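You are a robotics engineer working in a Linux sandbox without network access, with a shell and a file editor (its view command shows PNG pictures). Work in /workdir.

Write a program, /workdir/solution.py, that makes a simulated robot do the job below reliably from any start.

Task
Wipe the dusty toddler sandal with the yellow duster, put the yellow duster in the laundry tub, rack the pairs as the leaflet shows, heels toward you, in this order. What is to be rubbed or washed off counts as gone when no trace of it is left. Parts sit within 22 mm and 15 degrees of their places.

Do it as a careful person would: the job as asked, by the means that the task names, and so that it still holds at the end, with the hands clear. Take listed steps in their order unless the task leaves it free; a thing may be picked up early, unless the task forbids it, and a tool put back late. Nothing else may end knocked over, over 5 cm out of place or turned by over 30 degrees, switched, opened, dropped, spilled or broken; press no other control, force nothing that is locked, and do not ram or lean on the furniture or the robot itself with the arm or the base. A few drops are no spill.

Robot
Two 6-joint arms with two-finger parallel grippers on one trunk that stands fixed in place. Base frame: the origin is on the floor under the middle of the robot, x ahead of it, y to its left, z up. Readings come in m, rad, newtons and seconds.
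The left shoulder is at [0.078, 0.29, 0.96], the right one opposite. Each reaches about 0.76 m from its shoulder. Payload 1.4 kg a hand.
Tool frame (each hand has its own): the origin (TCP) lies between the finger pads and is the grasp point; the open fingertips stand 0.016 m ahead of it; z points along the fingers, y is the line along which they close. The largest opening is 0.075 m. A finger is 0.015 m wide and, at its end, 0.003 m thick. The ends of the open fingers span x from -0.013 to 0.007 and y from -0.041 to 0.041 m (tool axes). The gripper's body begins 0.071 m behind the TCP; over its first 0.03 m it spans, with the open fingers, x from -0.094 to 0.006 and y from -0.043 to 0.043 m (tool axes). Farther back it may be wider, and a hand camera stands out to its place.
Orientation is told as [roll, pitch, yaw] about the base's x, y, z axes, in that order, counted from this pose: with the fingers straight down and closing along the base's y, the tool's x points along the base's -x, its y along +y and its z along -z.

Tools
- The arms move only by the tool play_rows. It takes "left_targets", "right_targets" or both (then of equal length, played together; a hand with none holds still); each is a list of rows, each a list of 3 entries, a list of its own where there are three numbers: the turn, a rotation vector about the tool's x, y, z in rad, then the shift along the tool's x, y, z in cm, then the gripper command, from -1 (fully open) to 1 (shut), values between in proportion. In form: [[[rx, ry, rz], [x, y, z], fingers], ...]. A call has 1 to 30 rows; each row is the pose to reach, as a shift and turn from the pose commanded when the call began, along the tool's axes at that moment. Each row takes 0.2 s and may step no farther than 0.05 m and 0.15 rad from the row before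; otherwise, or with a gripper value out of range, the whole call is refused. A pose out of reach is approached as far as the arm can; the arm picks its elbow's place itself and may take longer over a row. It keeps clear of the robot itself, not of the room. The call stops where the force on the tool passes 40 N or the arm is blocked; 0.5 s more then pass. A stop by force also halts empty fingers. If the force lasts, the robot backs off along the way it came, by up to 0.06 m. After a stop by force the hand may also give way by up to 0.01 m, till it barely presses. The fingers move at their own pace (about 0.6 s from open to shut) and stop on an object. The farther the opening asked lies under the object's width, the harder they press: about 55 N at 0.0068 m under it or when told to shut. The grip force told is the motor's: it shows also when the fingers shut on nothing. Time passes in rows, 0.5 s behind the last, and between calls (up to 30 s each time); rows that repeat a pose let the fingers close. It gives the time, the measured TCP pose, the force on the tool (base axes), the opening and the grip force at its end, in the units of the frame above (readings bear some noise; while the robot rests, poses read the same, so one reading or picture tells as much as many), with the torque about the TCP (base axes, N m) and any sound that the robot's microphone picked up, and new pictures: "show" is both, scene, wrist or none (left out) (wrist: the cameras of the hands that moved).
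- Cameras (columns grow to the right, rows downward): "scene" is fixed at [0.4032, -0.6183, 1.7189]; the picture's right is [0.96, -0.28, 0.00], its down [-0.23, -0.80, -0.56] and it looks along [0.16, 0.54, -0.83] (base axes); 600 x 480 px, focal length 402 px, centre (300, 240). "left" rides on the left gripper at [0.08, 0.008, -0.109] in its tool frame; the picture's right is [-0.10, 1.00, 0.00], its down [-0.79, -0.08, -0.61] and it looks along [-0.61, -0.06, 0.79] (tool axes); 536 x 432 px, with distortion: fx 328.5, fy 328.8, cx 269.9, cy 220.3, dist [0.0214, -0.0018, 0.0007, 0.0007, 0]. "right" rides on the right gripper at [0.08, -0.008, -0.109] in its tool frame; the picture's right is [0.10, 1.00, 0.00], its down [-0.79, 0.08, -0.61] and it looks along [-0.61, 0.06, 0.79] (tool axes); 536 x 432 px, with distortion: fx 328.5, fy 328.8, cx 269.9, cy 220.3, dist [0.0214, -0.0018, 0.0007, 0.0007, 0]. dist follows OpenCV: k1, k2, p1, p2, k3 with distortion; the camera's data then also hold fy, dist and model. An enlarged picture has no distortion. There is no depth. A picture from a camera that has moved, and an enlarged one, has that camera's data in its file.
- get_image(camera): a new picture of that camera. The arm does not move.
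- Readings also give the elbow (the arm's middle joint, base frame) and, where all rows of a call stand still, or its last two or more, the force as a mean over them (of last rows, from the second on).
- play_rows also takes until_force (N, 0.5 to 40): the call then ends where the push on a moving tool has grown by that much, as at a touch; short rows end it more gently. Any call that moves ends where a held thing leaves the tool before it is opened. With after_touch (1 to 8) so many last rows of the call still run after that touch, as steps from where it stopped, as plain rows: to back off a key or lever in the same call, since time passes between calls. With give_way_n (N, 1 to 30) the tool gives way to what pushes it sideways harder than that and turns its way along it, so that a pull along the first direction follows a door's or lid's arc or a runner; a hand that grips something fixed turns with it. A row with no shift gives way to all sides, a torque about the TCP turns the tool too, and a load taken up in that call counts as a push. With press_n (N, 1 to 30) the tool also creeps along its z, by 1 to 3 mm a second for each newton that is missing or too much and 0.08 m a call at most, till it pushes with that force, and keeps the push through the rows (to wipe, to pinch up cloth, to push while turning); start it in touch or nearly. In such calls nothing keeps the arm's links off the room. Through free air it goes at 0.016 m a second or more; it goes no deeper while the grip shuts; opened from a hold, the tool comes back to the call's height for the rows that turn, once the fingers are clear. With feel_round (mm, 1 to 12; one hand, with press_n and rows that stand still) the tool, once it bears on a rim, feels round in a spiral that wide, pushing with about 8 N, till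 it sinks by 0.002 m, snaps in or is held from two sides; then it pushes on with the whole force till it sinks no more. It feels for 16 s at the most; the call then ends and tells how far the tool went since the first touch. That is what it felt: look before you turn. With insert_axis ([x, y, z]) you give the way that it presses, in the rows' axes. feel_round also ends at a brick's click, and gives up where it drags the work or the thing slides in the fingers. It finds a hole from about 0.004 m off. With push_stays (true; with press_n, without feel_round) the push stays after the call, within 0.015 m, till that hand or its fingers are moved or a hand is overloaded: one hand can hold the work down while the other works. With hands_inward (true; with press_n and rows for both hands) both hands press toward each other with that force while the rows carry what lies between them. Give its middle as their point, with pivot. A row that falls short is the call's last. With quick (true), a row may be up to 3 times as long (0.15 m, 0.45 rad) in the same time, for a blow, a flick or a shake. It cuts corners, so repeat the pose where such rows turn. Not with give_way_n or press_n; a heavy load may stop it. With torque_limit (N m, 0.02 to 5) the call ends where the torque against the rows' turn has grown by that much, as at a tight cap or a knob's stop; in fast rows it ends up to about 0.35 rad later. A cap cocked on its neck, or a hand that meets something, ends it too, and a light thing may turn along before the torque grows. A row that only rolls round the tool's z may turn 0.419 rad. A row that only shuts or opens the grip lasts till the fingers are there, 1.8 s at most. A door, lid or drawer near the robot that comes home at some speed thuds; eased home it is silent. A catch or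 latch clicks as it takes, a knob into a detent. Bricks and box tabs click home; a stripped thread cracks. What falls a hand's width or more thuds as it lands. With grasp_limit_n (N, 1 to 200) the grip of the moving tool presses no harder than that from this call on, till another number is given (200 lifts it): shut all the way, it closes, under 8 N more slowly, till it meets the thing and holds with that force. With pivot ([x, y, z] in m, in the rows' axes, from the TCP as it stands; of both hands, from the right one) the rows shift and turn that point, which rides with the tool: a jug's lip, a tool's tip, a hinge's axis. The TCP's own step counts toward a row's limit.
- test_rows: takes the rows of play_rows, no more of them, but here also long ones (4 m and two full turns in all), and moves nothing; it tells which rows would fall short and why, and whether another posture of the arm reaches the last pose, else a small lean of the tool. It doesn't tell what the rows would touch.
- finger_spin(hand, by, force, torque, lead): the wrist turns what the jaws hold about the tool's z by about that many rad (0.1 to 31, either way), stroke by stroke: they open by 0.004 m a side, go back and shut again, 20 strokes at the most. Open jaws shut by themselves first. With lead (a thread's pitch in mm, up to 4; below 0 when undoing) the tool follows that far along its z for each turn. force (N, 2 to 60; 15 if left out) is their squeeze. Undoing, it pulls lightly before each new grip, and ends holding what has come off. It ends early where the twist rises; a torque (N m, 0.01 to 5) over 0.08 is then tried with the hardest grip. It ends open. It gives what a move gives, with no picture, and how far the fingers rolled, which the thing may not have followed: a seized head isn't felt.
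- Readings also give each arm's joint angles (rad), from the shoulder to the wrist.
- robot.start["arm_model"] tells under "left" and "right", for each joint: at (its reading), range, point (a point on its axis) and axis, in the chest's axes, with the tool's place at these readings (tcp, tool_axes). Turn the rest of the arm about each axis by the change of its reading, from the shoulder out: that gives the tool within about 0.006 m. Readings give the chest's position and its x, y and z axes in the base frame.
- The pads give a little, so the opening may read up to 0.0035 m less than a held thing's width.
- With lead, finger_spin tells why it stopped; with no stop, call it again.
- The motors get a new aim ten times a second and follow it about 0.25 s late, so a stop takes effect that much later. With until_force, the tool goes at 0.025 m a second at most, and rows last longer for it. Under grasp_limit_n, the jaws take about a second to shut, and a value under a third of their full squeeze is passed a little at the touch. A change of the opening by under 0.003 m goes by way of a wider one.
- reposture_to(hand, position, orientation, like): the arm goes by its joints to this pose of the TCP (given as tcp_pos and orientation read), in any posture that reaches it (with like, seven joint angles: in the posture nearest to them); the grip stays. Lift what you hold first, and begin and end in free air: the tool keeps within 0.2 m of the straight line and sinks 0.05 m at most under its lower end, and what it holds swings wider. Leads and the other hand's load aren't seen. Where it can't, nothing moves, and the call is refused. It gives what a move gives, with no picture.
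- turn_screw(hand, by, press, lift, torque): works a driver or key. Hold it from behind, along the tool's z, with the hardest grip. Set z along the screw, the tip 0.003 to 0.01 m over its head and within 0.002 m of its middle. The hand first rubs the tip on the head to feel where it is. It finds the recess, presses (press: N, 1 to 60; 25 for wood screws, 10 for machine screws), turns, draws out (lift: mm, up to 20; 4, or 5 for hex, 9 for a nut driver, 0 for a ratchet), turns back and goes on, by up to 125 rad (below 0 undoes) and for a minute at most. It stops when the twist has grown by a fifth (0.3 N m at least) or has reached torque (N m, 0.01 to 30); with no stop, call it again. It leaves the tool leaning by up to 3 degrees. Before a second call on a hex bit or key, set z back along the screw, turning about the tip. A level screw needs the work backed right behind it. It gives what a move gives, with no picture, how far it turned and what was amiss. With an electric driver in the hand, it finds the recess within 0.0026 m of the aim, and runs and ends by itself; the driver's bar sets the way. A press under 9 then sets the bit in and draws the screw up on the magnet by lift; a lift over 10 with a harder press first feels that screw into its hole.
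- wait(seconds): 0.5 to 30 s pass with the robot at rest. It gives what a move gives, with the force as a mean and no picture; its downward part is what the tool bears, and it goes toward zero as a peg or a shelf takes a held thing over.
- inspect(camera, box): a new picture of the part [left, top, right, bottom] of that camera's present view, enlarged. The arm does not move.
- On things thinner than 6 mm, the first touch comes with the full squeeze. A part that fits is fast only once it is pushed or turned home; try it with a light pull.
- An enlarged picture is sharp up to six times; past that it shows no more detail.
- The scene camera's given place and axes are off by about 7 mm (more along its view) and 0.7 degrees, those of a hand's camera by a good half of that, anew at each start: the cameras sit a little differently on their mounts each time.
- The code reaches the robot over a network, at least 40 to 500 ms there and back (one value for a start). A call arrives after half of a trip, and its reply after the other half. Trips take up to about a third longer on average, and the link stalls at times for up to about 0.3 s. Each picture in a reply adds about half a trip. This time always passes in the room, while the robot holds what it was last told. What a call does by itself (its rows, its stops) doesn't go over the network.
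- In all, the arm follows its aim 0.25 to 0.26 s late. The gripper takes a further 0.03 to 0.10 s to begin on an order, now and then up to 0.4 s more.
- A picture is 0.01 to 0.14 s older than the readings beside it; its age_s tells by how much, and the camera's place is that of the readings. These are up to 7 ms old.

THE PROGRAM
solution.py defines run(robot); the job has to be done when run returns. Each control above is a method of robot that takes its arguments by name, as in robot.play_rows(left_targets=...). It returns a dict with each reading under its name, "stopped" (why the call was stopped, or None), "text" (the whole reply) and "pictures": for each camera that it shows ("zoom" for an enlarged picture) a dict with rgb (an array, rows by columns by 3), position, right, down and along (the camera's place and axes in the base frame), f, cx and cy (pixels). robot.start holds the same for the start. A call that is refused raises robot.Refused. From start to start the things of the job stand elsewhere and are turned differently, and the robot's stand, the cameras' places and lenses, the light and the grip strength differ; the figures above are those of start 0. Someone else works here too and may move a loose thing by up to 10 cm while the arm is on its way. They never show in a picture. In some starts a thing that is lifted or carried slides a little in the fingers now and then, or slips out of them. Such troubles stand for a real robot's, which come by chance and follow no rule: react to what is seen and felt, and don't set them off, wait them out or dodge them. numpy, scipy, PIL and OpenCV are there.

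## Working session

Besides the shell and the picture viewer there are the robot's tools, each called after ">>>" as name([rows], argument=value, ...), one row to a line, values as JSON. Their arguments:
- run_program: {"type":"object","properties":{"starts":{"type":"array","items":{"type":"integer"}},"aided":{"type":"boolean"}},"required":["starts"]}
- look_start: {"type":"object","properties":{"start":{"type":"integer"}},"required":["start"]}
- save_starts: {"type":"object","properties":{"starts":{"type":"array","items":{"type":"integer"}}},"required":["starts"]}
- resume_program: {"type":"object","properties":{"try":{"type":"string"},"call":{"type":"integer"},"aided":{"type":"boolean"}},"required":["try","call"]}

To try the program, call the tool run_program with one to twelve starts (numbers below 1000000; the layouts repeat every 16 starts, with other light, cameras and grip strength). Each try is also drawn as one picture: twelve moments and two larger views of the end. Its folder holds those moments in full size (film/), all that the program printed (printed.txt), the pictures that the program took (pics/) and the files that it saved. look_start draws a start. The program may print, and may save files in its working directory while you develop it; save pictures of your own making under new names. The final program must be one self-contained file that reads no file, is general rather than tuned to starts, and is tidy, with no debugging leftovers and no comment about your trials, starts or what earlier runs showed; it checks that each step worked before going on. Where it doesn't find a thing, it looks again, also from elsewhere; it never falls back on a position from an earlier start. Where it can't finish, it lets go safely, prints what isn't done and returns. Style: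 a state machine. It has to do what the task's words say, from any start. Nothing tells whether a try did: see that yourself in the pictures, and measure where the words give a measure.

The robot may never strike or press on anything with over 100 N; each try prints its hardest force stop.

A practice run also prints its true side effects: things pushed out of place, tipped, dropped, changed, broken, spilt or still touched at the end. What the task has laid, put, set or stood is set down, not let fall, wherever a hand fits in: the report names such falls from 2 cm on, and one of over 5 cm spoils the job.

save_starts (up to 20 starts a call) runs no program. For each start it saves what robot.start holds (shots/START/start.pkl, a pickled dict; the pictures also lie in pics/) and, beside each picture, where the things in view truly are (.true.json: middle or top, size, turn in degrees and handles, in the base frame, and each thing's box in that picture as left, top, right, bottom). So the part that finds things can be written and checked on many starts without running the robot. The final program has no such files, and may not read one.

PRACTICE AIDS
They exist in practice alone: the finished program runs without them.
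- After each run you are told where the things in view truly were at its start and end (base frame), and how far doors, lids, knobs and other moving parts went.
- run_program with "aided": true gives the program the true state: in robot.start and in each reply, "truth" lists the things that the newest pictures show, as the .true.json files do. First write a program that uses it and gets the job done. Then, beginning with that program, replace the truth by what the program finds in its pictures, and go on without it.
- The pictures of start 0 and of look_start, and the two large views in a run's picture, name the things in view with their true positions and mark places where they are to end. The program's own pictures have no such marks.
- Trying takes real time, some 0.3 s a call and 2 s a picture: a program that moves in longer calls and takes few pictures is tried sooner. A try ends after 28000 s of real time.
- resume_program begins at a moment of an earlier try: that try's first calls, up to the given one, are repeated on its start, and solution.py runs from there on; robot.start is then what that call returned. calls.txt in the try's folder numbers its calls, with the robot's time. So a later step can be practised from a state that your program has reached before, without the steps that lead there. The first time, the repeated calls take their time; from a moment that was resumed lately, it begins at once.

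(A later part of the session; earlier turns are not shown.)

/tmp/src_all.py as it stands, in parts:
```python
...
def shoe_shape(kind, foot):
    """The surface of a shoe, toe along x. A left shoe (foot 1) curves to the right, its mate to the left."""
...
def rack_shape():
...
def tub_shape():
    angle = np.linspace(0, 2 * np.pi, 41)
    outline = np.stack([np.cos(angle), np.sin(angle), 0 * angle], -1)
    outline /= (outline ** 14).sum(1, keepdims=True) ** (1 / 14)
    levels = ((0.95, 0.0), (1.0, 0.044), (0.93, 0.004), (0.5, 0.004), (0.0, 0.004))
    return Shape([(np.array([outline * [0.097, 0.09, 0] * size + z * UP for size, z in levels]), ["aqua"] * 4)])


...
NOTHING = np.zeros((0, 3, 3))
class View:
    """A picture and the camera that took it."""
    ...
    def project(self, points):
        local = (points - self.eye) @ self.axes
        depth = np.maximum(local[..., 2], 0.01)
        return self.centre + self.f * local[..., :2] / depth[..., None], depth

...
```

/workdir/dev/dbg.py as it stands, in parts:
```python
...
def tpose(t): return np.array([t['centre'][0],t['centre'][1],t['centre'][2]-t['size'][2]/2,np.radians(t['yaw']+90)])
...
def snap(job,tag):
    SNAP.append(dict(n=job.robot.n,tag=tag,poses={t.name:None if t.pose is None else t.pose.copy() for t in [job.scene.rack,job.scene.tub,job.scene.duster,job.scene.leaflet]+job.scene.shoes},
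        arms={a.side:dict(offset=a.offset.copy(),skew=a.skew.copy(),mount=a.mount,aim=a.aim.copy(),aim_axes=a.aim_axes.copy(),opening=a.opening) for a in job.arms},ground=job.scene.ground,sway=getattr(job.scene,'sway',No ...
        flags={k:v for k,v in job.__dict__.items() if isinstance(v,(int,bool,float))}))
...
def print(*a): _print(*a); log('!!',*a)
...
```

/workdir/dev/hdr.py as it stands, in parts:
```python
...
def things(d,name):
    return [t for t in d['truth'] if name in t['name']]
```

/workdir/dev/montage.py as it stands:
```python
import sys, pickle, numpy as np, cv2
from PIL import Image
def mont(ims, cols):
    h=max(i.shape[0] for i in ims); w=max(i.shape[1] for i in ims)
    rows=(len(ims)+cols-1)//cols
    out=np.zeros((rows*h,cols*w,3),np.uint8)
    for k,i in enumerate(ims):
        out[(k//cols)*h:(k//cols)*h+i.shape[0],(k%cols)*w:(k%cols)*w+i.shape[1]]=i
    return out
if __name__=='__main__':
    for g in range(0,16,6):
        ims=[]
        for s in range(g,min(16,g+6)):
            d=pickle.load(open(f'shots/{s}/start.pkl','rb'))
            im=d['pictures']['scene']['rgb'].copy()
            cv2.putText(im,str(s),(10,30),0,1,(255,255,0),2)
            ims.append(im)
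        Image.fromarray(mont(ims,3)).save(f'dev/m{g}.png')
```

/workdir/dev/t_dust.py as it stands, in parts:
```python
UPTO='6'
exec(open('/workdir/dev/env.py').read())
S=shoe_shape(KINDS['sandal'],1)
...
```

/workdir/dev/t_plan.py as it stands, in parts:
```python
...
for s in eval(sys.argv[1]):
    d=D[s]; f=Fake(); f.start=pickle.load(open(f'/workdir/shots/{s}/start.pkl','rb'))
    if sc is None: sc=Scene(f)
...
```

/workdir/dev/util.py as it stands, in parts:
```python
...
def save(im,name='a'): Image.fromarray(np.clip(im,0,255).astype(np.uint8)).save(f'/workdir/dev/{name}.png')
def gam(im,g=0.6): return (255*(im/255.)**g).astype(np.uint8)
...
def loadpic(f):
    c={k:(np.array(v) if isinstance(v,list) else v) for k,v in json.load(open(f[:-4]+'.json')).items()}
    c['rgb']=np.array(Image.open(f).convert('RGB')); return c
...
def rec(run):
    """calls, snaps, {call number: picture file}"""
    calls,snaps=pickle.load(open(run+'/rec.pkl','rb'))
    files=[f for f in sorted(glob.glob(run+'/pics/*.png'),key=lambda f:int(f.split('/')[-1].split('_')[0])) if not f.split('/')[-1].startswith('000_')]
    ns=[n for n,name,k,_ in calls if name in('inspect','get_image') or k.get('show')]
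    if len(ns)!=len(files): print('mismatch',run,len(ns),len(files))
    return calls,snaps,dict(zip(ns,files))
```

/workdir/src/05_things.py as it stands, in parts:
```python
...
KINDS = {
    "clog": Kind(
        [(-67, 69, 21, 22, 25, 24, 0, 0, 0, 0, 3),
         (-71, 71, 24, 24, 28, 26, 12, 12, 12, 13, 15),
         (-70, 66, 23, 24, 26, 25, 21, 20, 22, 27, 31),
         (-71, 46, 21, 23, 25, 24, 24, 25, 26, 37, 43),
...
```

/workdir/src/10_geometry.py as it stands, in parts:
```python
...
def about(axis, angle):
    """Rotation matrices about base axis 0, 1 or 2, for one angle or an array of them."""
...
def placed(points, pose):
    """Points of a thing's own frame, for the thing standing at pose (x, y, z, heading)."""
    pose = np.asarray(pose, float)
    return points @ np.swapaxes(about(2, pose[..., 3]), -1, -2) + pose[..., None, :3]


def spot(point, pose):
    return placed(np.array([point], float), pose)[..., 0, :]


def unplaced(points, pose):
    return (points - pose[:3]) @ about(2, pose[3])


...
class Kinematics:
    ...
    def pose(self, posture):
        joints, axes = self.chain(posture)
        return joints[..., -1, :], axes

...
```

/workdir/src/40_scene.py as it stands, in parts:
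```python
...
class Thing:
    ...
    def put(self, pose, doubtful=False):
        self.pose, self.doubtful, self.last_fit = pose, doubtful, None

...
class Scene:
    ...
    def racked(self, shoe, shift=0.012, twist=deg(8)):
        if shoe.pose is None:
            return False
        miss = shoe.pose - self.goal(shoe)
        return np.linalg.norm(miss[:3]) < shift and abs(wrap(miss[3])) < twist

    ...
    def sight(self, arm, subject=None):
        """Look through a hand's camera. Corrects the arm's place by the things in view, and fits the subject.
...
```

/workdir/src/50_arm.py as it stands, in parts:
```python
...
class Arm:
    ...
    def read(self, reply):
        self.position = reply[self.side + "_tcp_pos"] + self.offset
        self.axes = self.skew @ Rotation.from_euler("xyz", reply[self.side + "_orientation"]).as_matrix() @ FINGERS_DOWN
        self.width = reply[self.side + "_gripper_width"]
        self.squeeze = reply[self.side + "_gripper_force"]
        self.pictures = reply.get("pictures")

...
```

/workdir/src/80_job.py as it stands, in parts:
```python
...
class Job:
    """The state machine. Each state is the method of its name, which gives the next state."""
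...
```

```bash
cd /workdir && grep -v settle runs/020_start12/log.txt | cut -c1-220 | head -230
```

```text
0 t0 RECOVER 
2 t5 SURVEY 
5 t5 CHOOSE 
5 t5 SEARCH 
   found left clog true[580, 520, 740] 55 tilt0 d[-6, 9] 2
   found right clog true[527, 219, 740] 0 tilt0 d[-8, 7] -2
   found left sandal true[520, -120, 740] 166 tilt0 d[-11, 9] -1
   found right sandal true[528, 122, 740] -12 tilt0 d[-8, 6] 3
   found left trainer true[538, -220, 740] 6 tilt0 d[-12, 6] 2
   found right trainer true[530, 297, 740] 5 tilt0 d[-9, 7] -0
   found left slip-on true[528, 4, 740] 7 tilt0 d[-10, 7] 2
   found right slip-on true[522, -379, 740] 176 tilt0 d[-13, 8] -0
13 t5 CHOOSE 
13 t5 ALIGN 
   sight#15 right off[-12, 9, 4] skew[0.6, -0.5, -0.9] rra:2.5/0.4 ttu:2.2/0.1 rsa:2.1/0.9 ltr:2.2/0.9 rsl:1.9/0.8
   sight#18 left off[-7, 9, 2] skew[-1.7, 1.2, 0.8] rra:2.7/0.3 lcl:2.4/1.0 lsa:2.1/1.0 rtr:1.9/0.9
18 t51 CHOOSE 
18 t51 APPROACH left clog left tilt39 st-0.04 f0 -> [712, 312, 780] -0 cost1.18
   sight#20 left off[-8, 9, 3] skew[-1.7, 1.5, 1.1] lsa:2.0/0.9 rtr:1.8/0.9 rsl:2.5/0.2 lcl:2.3/1.0
     left clog moved[1, -1] 0 true[527, 219, 740] 0 tilt0 d[-7, 7] -2
20 t54 PICK 
   sight#23 left off[-11, 9, -2] skew[-2.0, 1.1, -0.0] rra:2.5/0.5 lsa:2.0/1.0 rtr:1.8/0.8 lcl:2.4/0.9
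     left clog moved[0, -1] 1 true[527, 219, 740] 0 tilt0 d[-7, 6] -1
   grip#29 left 0.000 w0.0473 f54 at[479, 226, 765]
29 t67 PLACE 
   touch 1 lag[3, 0, 12]
   grip#36 left 0.063 w0.0626 f0 at[675, 311, 803]
37 t78 EXAMINE 
   sight#39 left off[-8, 9, -2] skew[-2.0, 1.0, 0.3] rra:2.5/0.6 lcl:2.2/1.0
     left clog moved[8, -1] -3 true[726, 303, 780] -2 tilt0 d[-5, 7] -1
39 t80 SURVEY 
41 t80 CHOOSE 
41 t80 APPROACH right clog left tilt39 st-0.04 f0 -> [712, 242, 780] -0 cost1.14
   sight#43 left off[-8, 9, -2] skew[-1.7, 0.8, 0.3] rcl:2.5/1.0
     right clog moved[-4, 1] -3 true[580, 520, 740] 55 tilt0 d[-10, 10] -1
43 t86 PICK 
   sight#46 left off[-8, 9, -2] skew[-1.3, 0.6, 0.3] rcl:2.5/1.0
     right clog moved[2, 0] 2 true[580, 520, 740] 55 tilt0 d[-8, 11] 1
   grip#52 left 0.000 w0.0471 f54 at[550, 497, 764]
52 t98 PLACE 
   touch -0 lag[1, 0, 9]
   grip#59 left 0.063 w0.0629 f0 at[673, 241, 804]
60 t110 EXAMINE 
   sight#62 left off[-8, 10, -3] skew[-1.7, 1.1, 0.2] rra:2.5/0.6 lcl:2.3/0.9 rcl:2.2/1.0
     right clog moved[0, 0] -2 true[718, 235, 780] -2 tilt0 d[-6, 7] -0
62 t112 SURVEY 
64 t112 CHOOSE 
64 t112 APPROACH left sandal left tilt42 st-0.04 f0 -> [712, 165, 780] -0 cost1.16
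   sight#66 left off[-9, 11, 0] skew[-1.7, 1.4, 0.9] rra:2.7/0.3 lcl:2.2/0.3 rsa:1.6/0.1 rtr:2.0/0.3 rsl:2.4/0.9 lsa:2.3/1.0
     left sandal moved[1, 1] -3 true[528, 122, 740] -12 tilt0 d[-7, 7] 0
66 t117 PICK 
   sight#69 left off[-10, 11, -3] skew[-1.7, 1.5, 0.0] rra:2.4/0.4 ttu:1.3/0.1 lcl:1.7/0.7 rcl:2.1/0.5 rsa:0.0/0.0 rsl:2.5/0.7 lsa:2.3/1.0
     left sandal moved[1, -1] 0 true[528, 122, 740] -12 tilt0 d[-6, 6] 1
   grip#75 left 0.000 w0.0440 f53 at[484, 135, 756]
75 t130 PLACE 
   touch 2 lag[0, -2, 10]
   grip#83 left 0.061 w0.0613 f0 at[674, 164, 798]
84 t142 EXAMINE 
   sight#86 left off[-8, 12, -4] skew[-1.8, 1.5, 0.0] rra:2.4/0.5 lcl:2.1/1.0 rcl:2.3/0.9 lsa:2.3/1.0
     left sandal moved[2, -2] -0 true[719, 156, 780] 0 tilt0 d[-5, 6] -0
86 t144 SURVEY 
88 t144 CHOOSE 
88 t144 APPROACH right sandal right tilt18 st-0.04 f3 -> [504, -103, 740] 285 cost2.78
   sight#91 right off[-12, 8, 2] skew[1.3, -0.4, -1.0] ltr:2.3/0.7 rsl:2.0/1.0 rsa:2.2/1.0
     right sandal moved[0, -1] 1 true[520, -120, 740] 166 tilt0 d[-11, 7] 0
91 t156 PICK 
   sight#94 right off[-10, 9, 3] skew[1.5, -0.5, -0.9] rra:2.6/0.4 ltr:2.2/0.5 rsa:2.4/0.4
     right sandal moved[4, 0] -1 true[520, -120, 740] 166 tilt0 d[-7, 8] -1
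   grip#98 right 0.000 w0.0439 f53 at[554, -122, 759]
98 t166 PLACE 
   touch 4 lag[3, 0, 13]
   grip#106 right 0.061 w0.0611 f0 at[495, -64, 761]
107 t182 EXAMINE 
   sight#110 right off[-10, 9, 3] skew[1.1, -0.5, -1.0] ltr:2.4/0.9 rsa:2.2/1.0
     right sandal moved[0, -6] 2 true[515, -117, 740] -72 tilt0 d[-11, 8] -1
110 t189 SURVEY 
112 t189 CHOOSE 
112 t189 APPROACH right sandal left tilt48 st-0.04 f0 -> [711, 95, 780] -0 cost1.66
   sight#115 left off[-9, 15, -1] skew[-1.1, 2.2, 0.3] rra:2.7/0.1 ttu:2.3/0.2 ltr:1.8/0.9 lsl:1.4/0.8 rsl:2.4/0.3 rsa:2.2/1.0
     right sandal moved[3, -1] 0 true[515, -117, 740] -72 tilt0 d[-8, 6] -1
115 t200 PICK 
   sight#118 left off[-12, 15, -2] skew[-0.5, 2.1, 0.2] rra:0.0/0.0 ttu:2.1/0.2 ltr:1.8/0.8 lsl:0.0/0.0 rsl:2.5/0.2 rsa:2.0/0.6
     right sandal moved[0, -1] 1 true[515, -117, 740] -72 tilt0 d[-9, 6] 1
   grip#123 left 0.000 w0.0445 f53 at[495, -74, 756]
123 t212 PLACE 
   touch 4 lag[2, -2, 14]
   grip#130 left 0.061 w0.0610 f0 at[677, 93, 799]
131 t224 EXAMINE 
   sight#133 left off[-6, 12, -7] skew[-1.4, 1.4, 0.3] rra:2.3/0.5 lcl:0.0/0.0 rcl:2.2/0.9 lsa:2.2/1.0 rsa:2.4/1.0
     right sandal moved[7, -5] -1 true[725, 82, 780] -1 tilt0 d[-6, 7] -0
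133 t226 SURVEY 
135 t226 CHOOSE 
135 t226 APPROACH left trainer right tilt0 st-0.04 f0 -> [504, -143, 740] 0 cost2.45
   sight#138 right off[-11, 8, 2] skew[1.2, -1.3, -1.1] rra:2.4/0.3 lsl:2.4/0.4 rsl:1.7/0.2 ltr:1.8/1.0
     left trainer moved[2, 3] -2 true[538, -220, 740] 6 tilt0 d[-10, 9] 0
138 t239 PICK 
   sight#140 right off[-11, 7, 0] skew[1.1, -1.3, -1.4] rsa:0.0/0.0 lsl:2.3/0.5 rsl:1.5/0.1 ltr:1.8/1.0
     left trainer moved[-2, -1] -1 true[538, -220, 740] 6 tilt0 d[-11, 8] -1
   grip#144 right 0.000 w0.0442 f53 at[484, -215, 777]
144 t247 PLACE 
   touch -1 lag[2, -1, 4]
   grip#152 right 0.061 w0.0610 f0 at[467, -141, 779]
153 t258 EXAMINE 
   sight#155 right off[-11, 7, -1] skew[1.3, -1.4, -1.2] rsl:2.1/0.9 ltr:2.2/1.0
     left trainer moved[7, 1] -1 true[521, -148, 740] 1 tilt0 d[-10, 6] -2
155 t260 SURVEY 
157 t260 CHOOSE 
157 t260 APPROACH left trainer left tilt57 st-0.04 f0 -> [711, 19, 780] -0 cost1.35
   sight#160 left off[-9, 13, -7] skew[-0.4, 2.4, 0.6] rra:2.4/0.5 ttu:2.2/0.4 lsa:1.8/0.8 rsa:2.1/0.9 lsl:2.3/0.7 rsl:1.8/1.0 ltr:1.9/1.0
     left trainer moved[5, 1] 1 true[521, -148, 740] 1 tilt0 d[-5, 7] -1
160 t273 PICK 
   sight#163 left off[-7, 12, -9] skew[-0.4, 2.0, -0.5] rra:2.3/0.7 ttu:2.2/0.9 lsa:0.0/0.0 rsa:2.0/0.7 rsl:0.0/0.0 ltr:2.4/0.5
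     left trainer moved[-1, 1] -1 true[521, -148, 740] 1 tilt0 d[-6, 8] -2
   grip#169 left 0.000 w0.0424 f53 at[474, -139, 778]
169 t285 PLACE 
   touch -2 lag[-2, 1, 3]
   grip#176 left 0.061 w0.0612 f0 at[672, 18, 818]
177 t296 EXAMINE 
   sight#179 left off[-6, 13, -6] skew[-1.4, 1.9, -0.1] rra:2.4/0.6 ttu:0.0/0.0 rcl:2.2/0.5 lsa:2.0/1.0 rsa:2.0/1.0 ltr:2.1/1.0
     left trainer moved[5, -1] -1 true[719, 11, 780] -2 tilt0 d[-3, 7] 1
179 t298 SURVEY 
181 t298 CHOOSE 
181 t298 APPROACH right trainer left tilt0 st-0.04 f0 -> [525, 157, 740] 0 cost2.34
   sight#183 left off[-4, 12, -1] skew[-2.7, 0.7, 0.5] rra:2.0/0.2 lcl:2.3/0.5 rcl:2.3/0.3 rtr:2.0/1.0
     right trainer moved[4, 1] -1 true[530, 297, 740] 5 tilt0 d[-5, 8] -1
183 t307 PICK 
   sight#186 left off[-4, 12, -2] skew[-2.8, 0.5, 0.5] rtr:2.1/1.0
     right trainer moved[1, 0] -0 true[530, 297, 740] 5 tilt0 d[-4, 8] -1
   grip#190 left 0.000 w0.0436 f53 at[485, 303, 778]
190 t317 PLACE 
   touch -2 lag[1, -1, 6]
   grip#196 left 0.061 w0.0603 f0 at[485, 158, 778]
197 t326 EXAMINE 
   sight#199 left off[-7, 12, -2] skew[-2.1, 1.2, 0.5] rra:2.3/0.1 lsa:2.1/0.3 rsa:2.1/0.3 rsl:2.4/0.7 rtr:2.4/1.0
     right trainer moved[-1, 1] 0 true[530, 149, 740] 2 tilt0 d[-6, 9] -2
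199 t328 SURVEY 
201 t328 CHOOSE 
201 t328 APPROACH right trainer right tilt57 st-0.04 f0 -> [711, -51, 780] -0 cost1.21
   sight#204 right off[-13, 9, -2] skew[1.5, -0.5, -0.7] rra:2.1/0.4 lcl:1.5/0.4 rcl:2.2/1.0 lsa:1.9/1.0 rsa:1.9/0.9 rsl:2.1/1.0 rtr:2.0/1.0
     right trainer moved[-1, 0] 3 true[530, 149, 740] 2 tilt0 d[-7, 9] 1
204 t340 PICK 
   sight#207 right off[-12, 9, -3] skew[1.8, -0.9, -0.1] rra:1.9/0.4 lcl:1.8/0.7 rcl:1.9/1.0 lsa:1.7/1.0 rsa:1.7/0.9 ltr:1.7/1.0 rsl:2.5/0.1 rtr:2.3/0.5
     right trainer moved[-13, -4] -3 true[530, 149, 740] 2 tilt0 d[-20, 5] -2
!! PICK: the right trainer has moved
207 t345 RECOVER 
209 t353 SURVEY 
211 t353 CHOOSE 
211 t353 EXAMINE 
   sight#213 left off[-8, 11, -1] skew[-2.2, 1.4, 0.8] lsa:2.4/0.5 rsa:2.2/0.5 rsl:2.4/0.7 rtr:2.3/1.0
     right trainer moved[-1, -1] -2 true[530, 149, 740] 2 tilt0 d[-8, 8] -1
213 t359 SURVEY 
215 t359 CHOOSE 
215 t359 APPROACH right trainer right tilt57 st-0.04 f0 -> [711, -51, 780] -0 cost1.21
   sight#218 right off[-13, 9, -2] skew[1.6, -0.5, -0.7] rra:2.1/0.4 lcl:0.0/0.0 rcl:2.2/1.0 lsa:1.9/1.0 rsa:1.8/1.0 rsl:2.2/1.0 rtr:1.9/1.0
     right trainer moved[2, -3] -3 true[530, 149, 740] 2 tilt0 d[-6, 5] -3
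218 t371 PICK 
   sight#221 right off[-11, 9, -3] skew[1.7, -0.8, -0.2] rra:1.9/0.4 lcl:1.8/0.8 rcl:1.9/0.9 lsa:1.8/1.0 rsa:1.9/1.0 ltr:1.6/1.0 rsl:2.3/0.2 rtr:2.2/0.5
     right trainer moved[-15, -3] -2 true[530, 149, 740] 2 tilt0 d[-21, 2] -6
!! PICK: the right trainer has moved
221 t375 RECOVER 
223 t382 SURVEY 
225 t382 CHOOSE 
225 t382 EXAMINE 
   sight#227 left off[-7, 11, 0] skew[-2.0, 1.5, 0.7] rra:2.3/0.2 lsa:2.2/0.6 rsa:2.2/0.5 rsl:2.4/0.8 rtr:2.4/1.0
     right trainer moved[-1, 2] 3 true[530, 149, 740] 2 tilt0 d[-7, 7] -1
227 t388 SURVEY 
229 t388 CHOOSE 
229 t388 APPROACH right trainer right tilt57 st-0.04 f0 -> [711, -51, 780] -0 cost1.21
   sight#232 right off[-13, 9, -2] skew[1.6, -0.5, -0.4] rra:2.2/0.5 lcl:1.6/0.3 rcl:2.1/1.0 lsa:1.9/1.0 rsa:1.8/1.0 rsl:2.2/1.0 rtr:1.9/1.0
     right trainer moved[1, -2] -2 true[530, 149, 740] 2 tilt0 d[-6, 5] -3
232 t400 PICK 
   sight#235 right off[-11, 9, -3] skew[1.7, -0.8, 0.0] rra:2.0/0.4 lcl:1.8/0.8 rcl:1.9/0.9 lsa:1.8/1.0 rsa:1.8/1.0 ltr:1.7/1.0 rsl:2.3/0.2 rtr:2.4/0.5
     right trainer moved[-15, 9] 11 true[530, 149, 740] 2 tilt0 d[-21, 14] 8
!! PICK: the right trainer has moved
235 t404 RECOVER 
237 t411 SURVEY 
239 t411 CHOOSE 
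239 t411 EXAMINE 
   sight#241 left off[-8, 11, 0] skew[-1.9, 1.5, 0.8] rra:2.4/0.2 lsa:2.2/0.6 rsa:2.2/0.5 rsl:2.5/0.8 rtr:2.4/1.0
     right trainer moved[-1, 2] 3 true[530, 149, 740] 2 tilt0 d[-8, 7] -0
241 t417 SURVEY 
243 t417 CHOOSE 
243 t417 APPROACH right trainer right tilt57 st-0.04 f0 -> [711, -51, 780] -0 cost1.21
   sight#246 right off[-13, 8, -2] skew[1.8, -0.6, -0.3] rra:2.2/0.4 lcl:0.0/0.0 rcl:2.0/1.0 lsa:2.0/1.0 rsa:1.8/1.0 rsl:2.2/1.0 rtr:1.9/1.0
     right trainer moved[1, -2] -3 true[530, 149, 740] 2 tilt0 d[-6, 5] -3
246 t429 PICK 
   sight#249 right off[-11, 9, -2] skew[1.8, -0.8, 0.1] rra:1.9/0.4 lcl:1.8/0.9 rcl:1.8/1.0 lsa:1.9/1.0 rsa:1.9/1.0 ltr:1.7/1.0 rsl:2.4/0.2 rtr:2.3/0.5
     right trainer moved[-2, 2] 1 true[530, 149, 740] 2 tilt0 d[-8, 7] -2
   grip#255 right 0.000 w0.0423 f53 at[482, 157, 779]
255 t444 PLACE 
   touch -1 lag[-3, 1, 2]
   grip#263 right 0.061 w0.0612 f0 at[671, -51, 818]
264 t459 EXAMINE 
   sight#266 right off[-8, 7, 0] skew[1.8, -0.7, -0.7] rra:2.3/0.5 ttu:2.4/0.3 rcl:0.0/0.0 lsa:2.0/0.6 rsa:1.8/0.9 ltr:1.9/1.0 rtr:2.0/1.0
     right trainer moved[3, -1] -2 true[718, -57, 780] 1 tilt0 d[-4, 4] -3
266 t461 SURVEY 
268 t461 CHOOSE 
268 t461 APPROACH left slip-on right tilt12 st-0.04 f3 -> [543, -323, 740] 75 cost2.38
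   sight#270 right off[-8, 5, 0] skew[1.7, -1.0, -1.1] ttu:2.2/0.3 lsl:2.6/1.0
     left slip-on moved[2, 1] 1 true[522, -379, 740] 176 tilt0 d[-11, 9] 1
270 t470 PICK 
   sight#273 right off[-6, 5, -1] skew[1.4, -1.2, -0.9] ttu:2.1/0.6 lsl:2.1/0.6
     left slip-on moved[2, -1] 1 true[522, -379, 740] 176 tilt0 d[-9, 8] 2
   grip#279 right 0.000 w0.0437 f53 at[553, -373, 768]
279 t482 PLACE 
   touch 0 lag[2, 1, 8]
   grip#286 right 0.061 w0.0607 f0 at[536, -362, 770]
287 t494 EXAMINE 
   sight#289 right off[-8, 5, -2] skew[1.1, -0.8, -0.7] ttu:2.2/0.3 lsl:2.5/1.0
     left slip-on moved[4, -2] -1 true[555, -333, 740] 74 tilt0 d[-7, 8] 0
289 t500 SURVEY 
291 t500 CHOOSE 
291 t500 APPROACH left slip-on right tilt48 st-0.04 f0 -> [711, -128, 780] -0 cost1.17
   sight#293 right off[-7, 6, -2] skew[0.9, -0.8, -0.2] ttu:2.2/0.3 lsl:2.5/1.0
     left slip-on moved[0, -2] 0 true[555, -333, 740] 74 tilt0 d[-7, 6] 1
293 t504 PICK 
   sight#296 right off[-8, 7, 1] skew[0.0, 0.2, -0.8] rra:1.9/0.6 ttu:2.2/0.2 lcl:0.0/0.0 rcl:2.2/0.3 lsa:1.2/0.1 rsa:0.0/0.0 ltr:2.0/0.2 rtr:1.8/0.7 rsl:1.4/0.6 lsl:1.8/0.8
     left slip-on moved[-3, 1] 2 true[555, -333, 740] 74 tilt0 d[-10, 7] 2
   grip#302 right 0.000 w0.0433 f53 at[535, -364, 770]
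302 t518 PLACE 
   touch -1 lag[-1, 0, 10]
   grip#311 right 0.061 w0.0611 f0 at[672, -129, 810]
312 t535 EXAMINE 
   sight#314 right off[-7, 7, 1] skew[1.5, -0.5, -1.0] rra:2.4/0.4 ttu:2.3/0.5 rsa:0.0/0.0 ltr:1.8/0.9 rtr:1.9/1.0 lsl:1.8/1.0
     left slip-on moved[5, -1] -2 true[721, -136, 780] -1 tilt0 d[-6, 7] -1
314 t537 SURVEY 
316 t537 CHOOSE 
316 t537 APPROACH right slip-on right tilt42 st-0.04 f0 -> [710, -198, 780] -0 cost1.15
   sight#318 right off[-8, 7, 0] skew[1.7, -0.5, -0.7] rra:2.1/0.3 lsa:1.7/0.4 rsa:1.9/1.0 ltr:2.0/1.0 rtr:0.0/0.0 rsl:2.0/1.0
     right slip-on moved[5, 0] -2 true[528, 4, 740] 7 tilt0 d[-6, 7] -0
```

View /workdir/runs/020_start12/film.png

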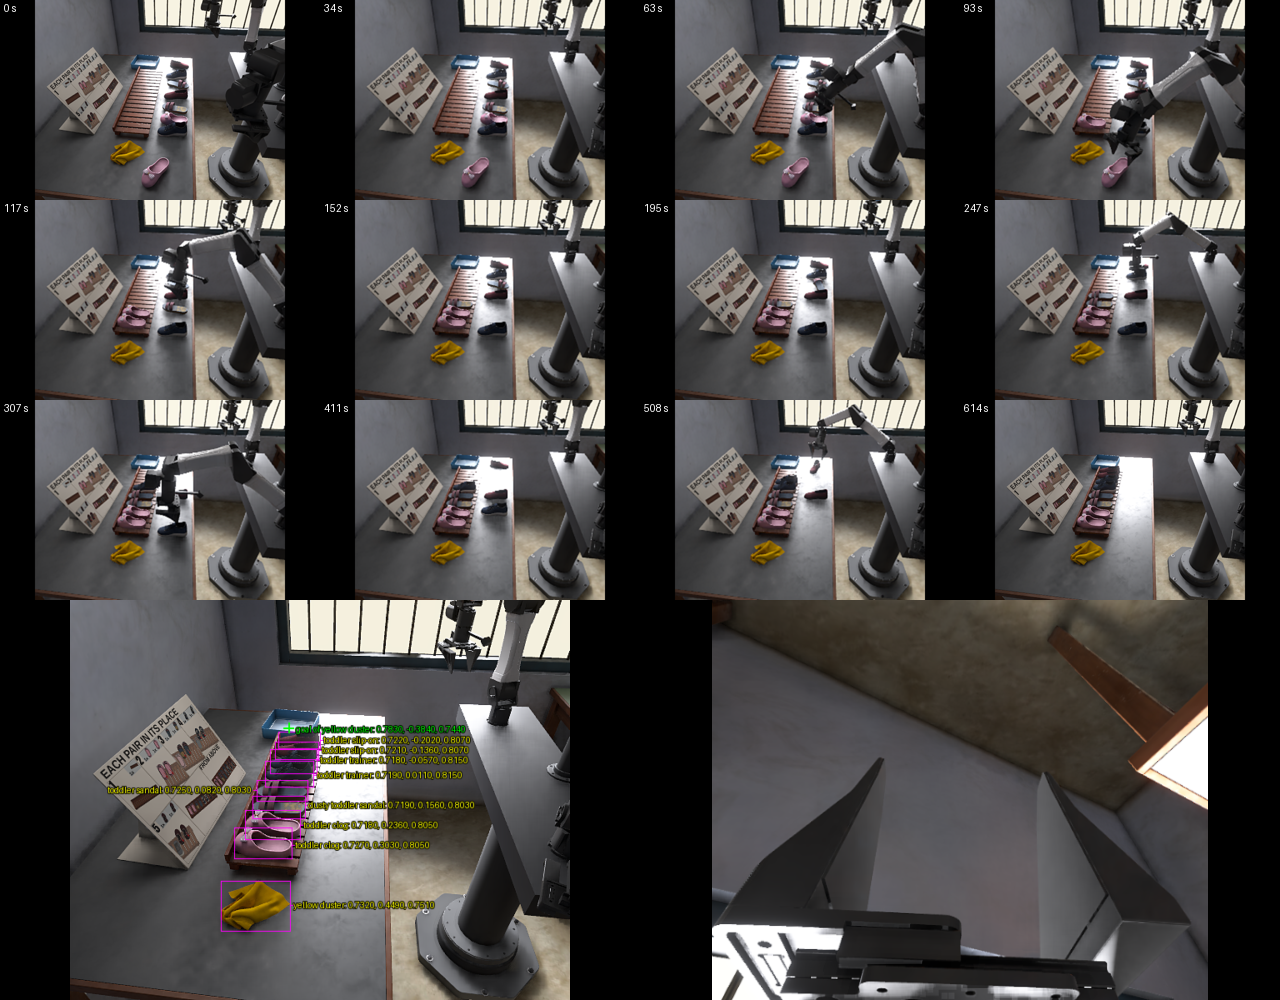

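```bash
cd /workdir && cat > /tmp/v.py <<'E'
import sys; sys.path.insert(0,'/workdir/dev')
from util import *
run=sys.argv[1]; c,s,P=rec(run)
ims=[gam(loadpic(P[int(n)])['rgb'],0.7) for n in sys.argv[2:]]
ims=[cv2.resize(i,(536,432)) for i in ims]
while len(ims)%3: ims.append(ims[0]*0)
save(np.vstack([np.hstack(ims[i:i+3]) for i in range(0,len(ims),3)]))
E
cp /tmp/v.py dev/v.py; python3 dev/v.py runs/020_start12 204 207 213 138 140 94; for s in 0 5 10 12; do tail -1 runs/020_start$s/log.txt; grep -c . runs/020_start$s/log.txt; grep -E 'doubt|STOP|SOUND|LOOK_AR' runs/020_start$s/log.txt; done;  grep -v settle runs/020_start12/log.txt | cut -c1-220 | tail -42
```

```text
end calls 349 sim 553 real 961 cpu 112
305
   doubt ['right clog 2.5/1.0->1.0/0.9 0']
   doubt ['right clog 2.5/1.0->1.7/1.0 0']
   doubt ['left sandal 1.9/1.0->0.9/0.8 0']
end calls 345 sim 571 real 982 cpu 114
319
   doubt ['right trainer 2.0/0.6->1.4/0.9 1']
   STOP 279 stopped in row 5 (right hand): the held thing left the tool; the commanded pose is now the measured one
end calls 305 sim 627 real 1027 cpu 112
288
   doubt ['left clog 1.7/0.8->0.7/0.6 2']
end calls 360 sim 614 real 1049 cpu 123
330
314 t537 SURVEY 
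316 t537 CHOOSE 
316 t537 APPROACH right slip-on right tilt42 st-0.04 f0 -> [710, -198, 780] -0 cost1.15
   sight#318 right off[-8, 7, 0] skew[1.7, -0.5, -0.7] rra:2.1/0.3 lsa:1.7/0.4 rsa:1.9/1.0 ltr:2.0/1.0 rtr:0.0/0.0 rsl:2.0/1.0
     right slip-on moved[5, 0] -2 true[528, 4, 740] 7 tilt0 d[-6, 7] -0
318 t542 PICK 
   sight#321 right off[-7, 7, 0] skew[1.7, -0.6, -0.7] rra:2.1/0.3 lcl:1.9/0.5 rcl:2.1/0.4 lsa:1.5/0.2 rsa:1.9/1.0 ltr:2.0/1.0 rtr:2.0/0.3 lsl:1.9/0.7 rsl:1.6/0.9
     right slip-on moved[-3, 1] 1 true[528, 4, 740] 7 tilt0 d[-9, 8] 0
   grip#326 right 0.000 w0.0434 f52 at[478, 7, 768]
326 t556 PLACE 
   touch 1 lag[1, 1, 11]
   grip#333 right 0.061 w0.0614 f0 at[673, -197, 810]
334 t569 EXAMINE 
   sight#336 right off[-8, 7, 1] skew[1.5, -1.0, -1.2] rra:2.2/0.4 ttu:2.2/0.8 rsa:0.0/0.0 ltr:0.0/0.0 rtr:2.0/1.0 lsl:2.0/1.0 rsl:1.8/1.0
     right slip-on moved[5, 2] -0 true[722, -202, 780] 0 tilt0 d[-7, 5] -1
336 t571 SURVEY 
338 t571 CHOOSE 
338 t571 EXAMINE 
   sight#340 right off[-8, 7, 1] skew[1.6, -1.0, -1.2] rra:2.3/0.4 ttu:2.2/0.8 rsa:0.0/0.0 ltr:0.0/0.0 rtr:2.0/1.0 lsl:2.1/1.0 rsl:1.8/1.0
     right slip-on moved[-1, 0] -0 true[722, -202, 780] 0 tilt0 d[-7, 6] -1
   sight#342 right off[-7, 8, 0] skew[1.7, -0.8, -0.8] rra:2.4/0.3 ttu:2.3/0.5 rsa:0.0/0.0 ltr:1.9/0.9 rtr:1.9/1.0 rsl:1.9/1.0 lsl:1.8/1.0
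     left slip-on moved[-2, 0] -0 true[721, -136, 780] -1 tilt0 d[-8, 7] -1
   sight#344 right off[-8, 7, 0] skew[1.9, -0.5, -0.5] rra:2.1/0.3 ttu:2.2/0.2 lsa:1.8/0.7 rsa:1.8/0.9 ltr:1.9/0.9 lsl:2.0/1.0 rsl:2.0/1.0 rtr:2.0/1.0
     right trainer moved[0, -3] -2 true[718, -57, 780] 1 tilt0 d[-4, 2] -6
   sight#346 right off[-9, 8, 1] skew[1.5, -0.4, -0.4] rra:2.1/0.2 lcl:2.2/0.5 rcl:2.2/1.0 lsa:2.0/0.9 rsa:1.9/0.8 rtr:1.7/1.0 lsl:1.9/1.0 rsl:2.1/0.1 ltr:1.9/1.0
     left trainer moved[-1, -1] -3 true[719, 11, 780] -2 tilt0 d[-4, 6] -2
!! EXAMINE: there is no way to look with the right hand
346 t586 RECOVER 
347 t592 SURVEY 
349 t592 CHOOSE 
349 t592 EXAMINE 
   sight#351 left off[-8, 8, -1] skew[-2.0, 0.6, 0.5] rra:2.2/0.4 rcl:2.1/1.0 lsa:1.7/0.9 rsa:1.9/0.4 lcl:2.2/1.0
     left clog moved[0, -1] -1 true[727, 303, 780] -2 tilt0 d[-6, 7] -1
   sight#353 left off[-8, 9, -2] skew[-2.0, 0.8, 0.1] rra:2.5/0.3 lcl:2.3/0.9 lsa:1.9/1.0 rsa:1.8/1.0 ltr:1.8/0.3 rcl:2.3/1.0
     right clog moved[-1, 0] -0 true[718, 236, 780] -2 tilt0 d[-7, 6] -1
   sight#355 left off[-8, 9, -5] skew[-1.7, 1.3, 0.1] rra:2.2/0.3 lcl:2.1/1.0 rcl:2.3/0.9 rsa:1.9/1.0 ltr:2.2/1.0 rtr:0.0/0.0 lsa:2.3/1.0
     left sandal moved[0, -1] -0 true[719, 156, 780] 0 tilt0 d[-5, 6] -1
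   sight#357 left off[-7, 10, -6] skew[-1.7, 1.4, -0.1] rra:2.2/0.3 lcl:2.0/0.3 rcl:2.2/1.0 lsa:2.0/1.0 ltr:2.1/0.9 rtr:2.0/1.0 lsl:1.7/0.3 rsl:0.0/0.0 rsa:2.1/1.0
     right sandal moved[1, 0] 0 true[725, 82, 780] -1 tilt0 d[-5, 7] 0
357 t608 SURVEY 
359 t608 CHOOSE 
end calls 360 sim 614 real 1049 cpu 123
```

View /workdir/dev/a.png

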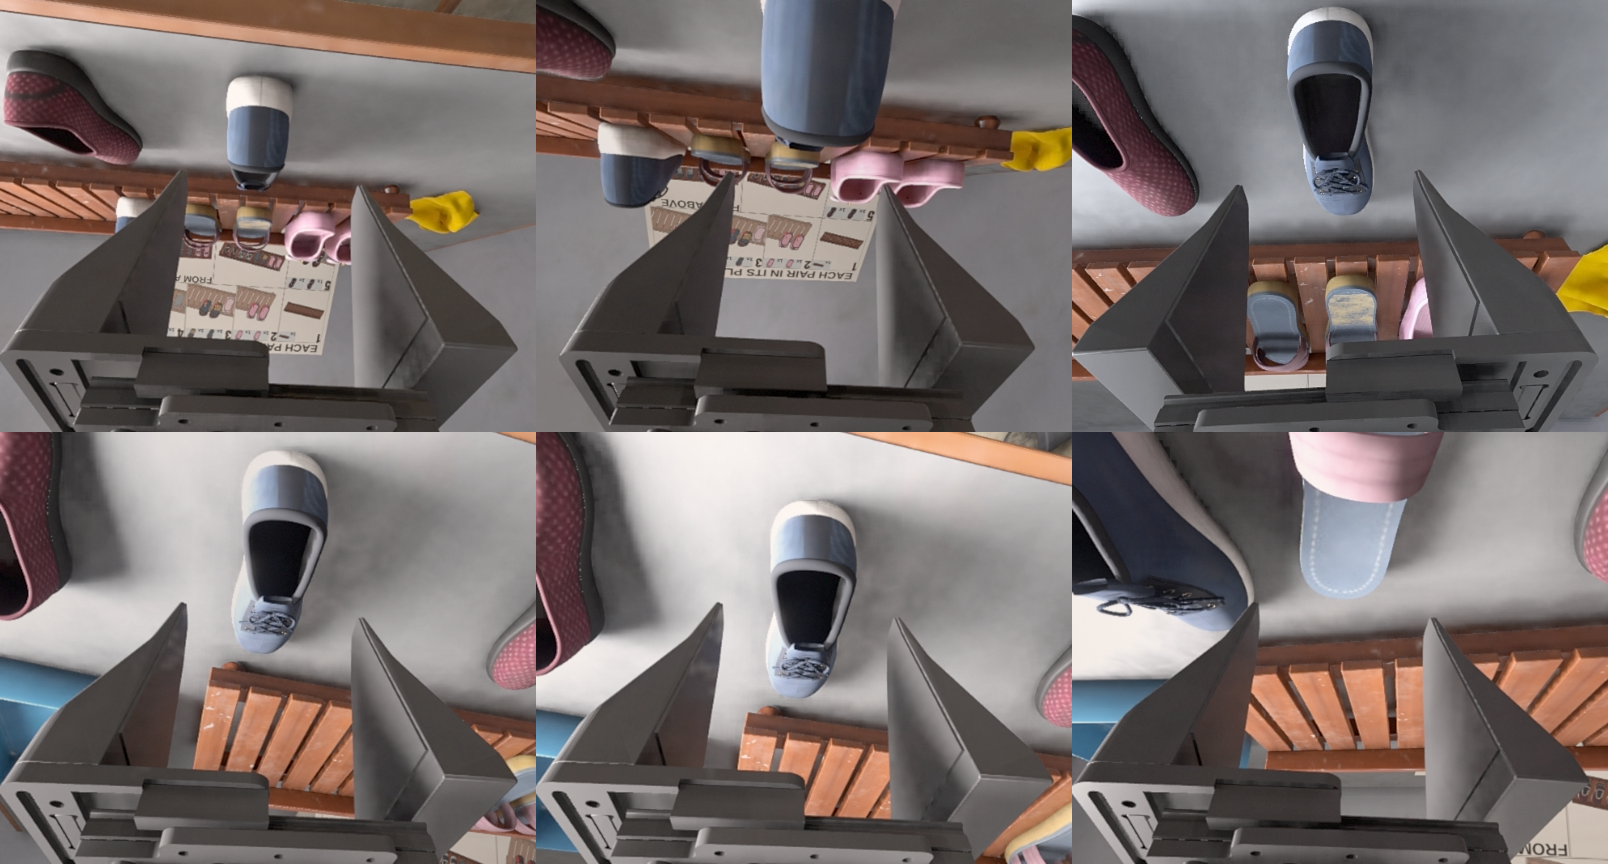

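```bash
cd /workdir
cat > dev/replay.py <<'E'
import sys; sys.path.insert(0,'/workdir/dev')
UPTO='9'
exec(open('/workdir/dev/env.py').read())
def log(*a): pass
def mm(v): return (np.asarray(v)*1000).round().astype(int).tolist()
class Fake:
    Refused=ValueError
    def __init__(s,start): s.start=start; s.reply=None
    def play_rows(s,**k): return s.reply
_S={}
def start_of(run):
    s=int(run.split('start')[1])%16
    if s not in _S:
        d=pickle.load(open(f'/workdir/shots/{s}/start.pkl','rb')); _S[s]=d
    return _S[s]
class Replay:
    def __init__(s,run):
        s.run=run; s.calls,s.snaps,s.P=rec(run); s.C={c[0]:c for c in s.calls}
        s.robot=Fake(start_of(run)); s.job=Job(s.robot); s.scene=s.job.scene
        s.things={t.name:t for t in [s.scene.rack,s.scene.tub,s.scene.duster,s.scene.leaflet]+s.scene.shoes}
        s.arms={a.side:a for a in s.job.arms}
    def load(s,snap):
        for k,p in snap['poses'].items(): s.things[k].put(None if p is None else p.copy())
        for k,a in snap['arms'].items():
            for kk,v in a.items(): setattr(s.arms[k],kk,v)
        s.scene.ground=snap['ground']
        for n in range(snap['n'],0,-1):
            if 'left_tcp_pos' in s.C[n][3]:
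                for a in s.arms.values(): a.read(s.C[n][3])
                break
    def sights(s):
        st=None
        for sn in s.snaps:
            if isinstance(sn['tag'],str): st=sn['tag']; continue
            n=sn['n']+1
            if n not in s.P: continue
            s.load(sn); side=sn['tag'][1]
            s.robot.reply=dict(s.C[n][3],pictures={side:loadpic(s.P[n])})
            yield n,st,s.arms[side],s.things.get(sn['tag'][2])
    def truth(s,n,shoe,p):
        T=[t for t in s.C[n][3].get('truth') or [] if shoe.name.split()[1] in t['name'] and 'centre' in t and 'size' in t]
        if not T: return None
        return tpose(min(T,key=lambda t:np.linalg.norm(np.array(t['centre'][:2])-p[:2])))
E
ls shots | head -30; cat > dev/t_sights.py <<'E'
exec(open('/workdir/dev/replay.py').read())
import time
out=[]
for run in sys.argv[2:]:
    R=Replay(run)
    for n,st,arm,sub in R.sights():
        if not sub: continue
        before=sub.pose.copy()
        view,fits=R.scene.sight(arm,sub)
        f=fits[sub]
        for t,ft in fits.items(): t.pose=ft.pose
        out.append(dict(run=run,n=n,st=st,name=sub.name,eye=view.eye,axes=view.axes,file=R.P[n],hidden=np.packbits(view.hidden),fit=tuple(f),before=before,true=R.truth(n,sub,f.pose),poses={k:t.pose for k,t in R.things.items()}))
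pickle.dump(out,open(sys.argv[1],'wb')); print(len(out))
E
export OMP_NUM_THREADS=1; time (python3 dev/t_sights.py /tmp/s1.pkl runs/020_start0 runs/020_start5 & python3 dev/t_sights.py /tmp/s2.pkl runs/020_start10 runs/020_start12; wait)
```

```text
0
1
10
11
12
13
14
15
2
3
4
5
6
7
8
9
99
99
real	1m36.135s
user	3m6.490s
sys	0m2.244s
```

```bash
cd /workdir && cat > dev/feet0.py <<'E'
exec(open('/workdir/dev/replay.py').read())
def loadS(fs):
    return [r for f in fs for r in pickle.load(open(f,'rb'))]
def view_of(r):
    v=View(loadpic(r['file'])); v.eye,v.axes=r['eye'],r['axes']; v.hidden=np.unpackbits(r['hidden']).reshape(v.hidden.shape); return v
SH={(k,f):shoe_shape(KINDS[k],f) for k in KINDS for f in (1,-1,0)}
RK,TB=rack_shape(),tub_shape()
def others_of(r):
    out=[NOTHING]
    for k,p in r['poses'].items():
        if p is None or k==r['name'] or k in('duster','leaflet'): continue
        sh=RK if k=='rack' else TB if k=='tub' else SH[k.split()[1],0]
        out.append(placed(sh.triangles,p))
    return np.vstack(out)
E
cat > /tmp/t.py <<'E'
exec(open('/workdir/dev/feet0.py').read())
S=loadS(['/tmp/s1.pkl','/tmp/s2.pkl'])
rows=[]
for k in KINDS:
  for foot in('left','right'):
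    ims=[]
    for r in S:
        if r['name']!=foot+' '+k or r['st']=='PICK': continue
        pose=r['fit'][0]; e=unplaced(r['eye'],pose); az=np.degrees(np.arctan2(e[1],-e[0])); el=np.degrees(np.arctan2(e[2],np.hypot(*e[:2])))
        if abs(e[1])>0.03 or e[0]>0 or pose[2]>0.75: continue
        v=view_of(r)
        # virtual camera looking at the shoe middle
        tgt=spot((0,0,0.02),pose); z=(tgt-v.eye)/np.linalg.norm(tgt-v.eye); x=-about(2,pose[3])[:,1]; x=x-z*(x@z); x/=np.linalg.norm(x); y=np.cross(z,x)
        A,B=np.meshgrid(np.arange(-0.04,0.04,0.0004),np.arange(-0.08,0.085,0.0004))
        m=v.project(tgt+A[...,None]*x+B[...,None]*y)[0].astype(np.float32)
        im=gam(cv2.remap(v.rgb,m[...,0],m[...,1],cv2.INTER_CUBIC),0.7)
        cv2.putText(im,f'{foot[0]} {e[1]*1000:.0f} {el:.0f}',(2,14),0,0.5,(255,255,0),1); im[::6,100]=(0,255,0)
        ims.append(im)
    ims=(ims+[ims[0]*0]*4)[:4]; rows.append(np.hstack(ims))
save(np.vstack([np.hstack(rows[i:i+2]) for i in range(0,8,2)]))
E
python3 /tmp/t.py
```

```text
(no output)
```

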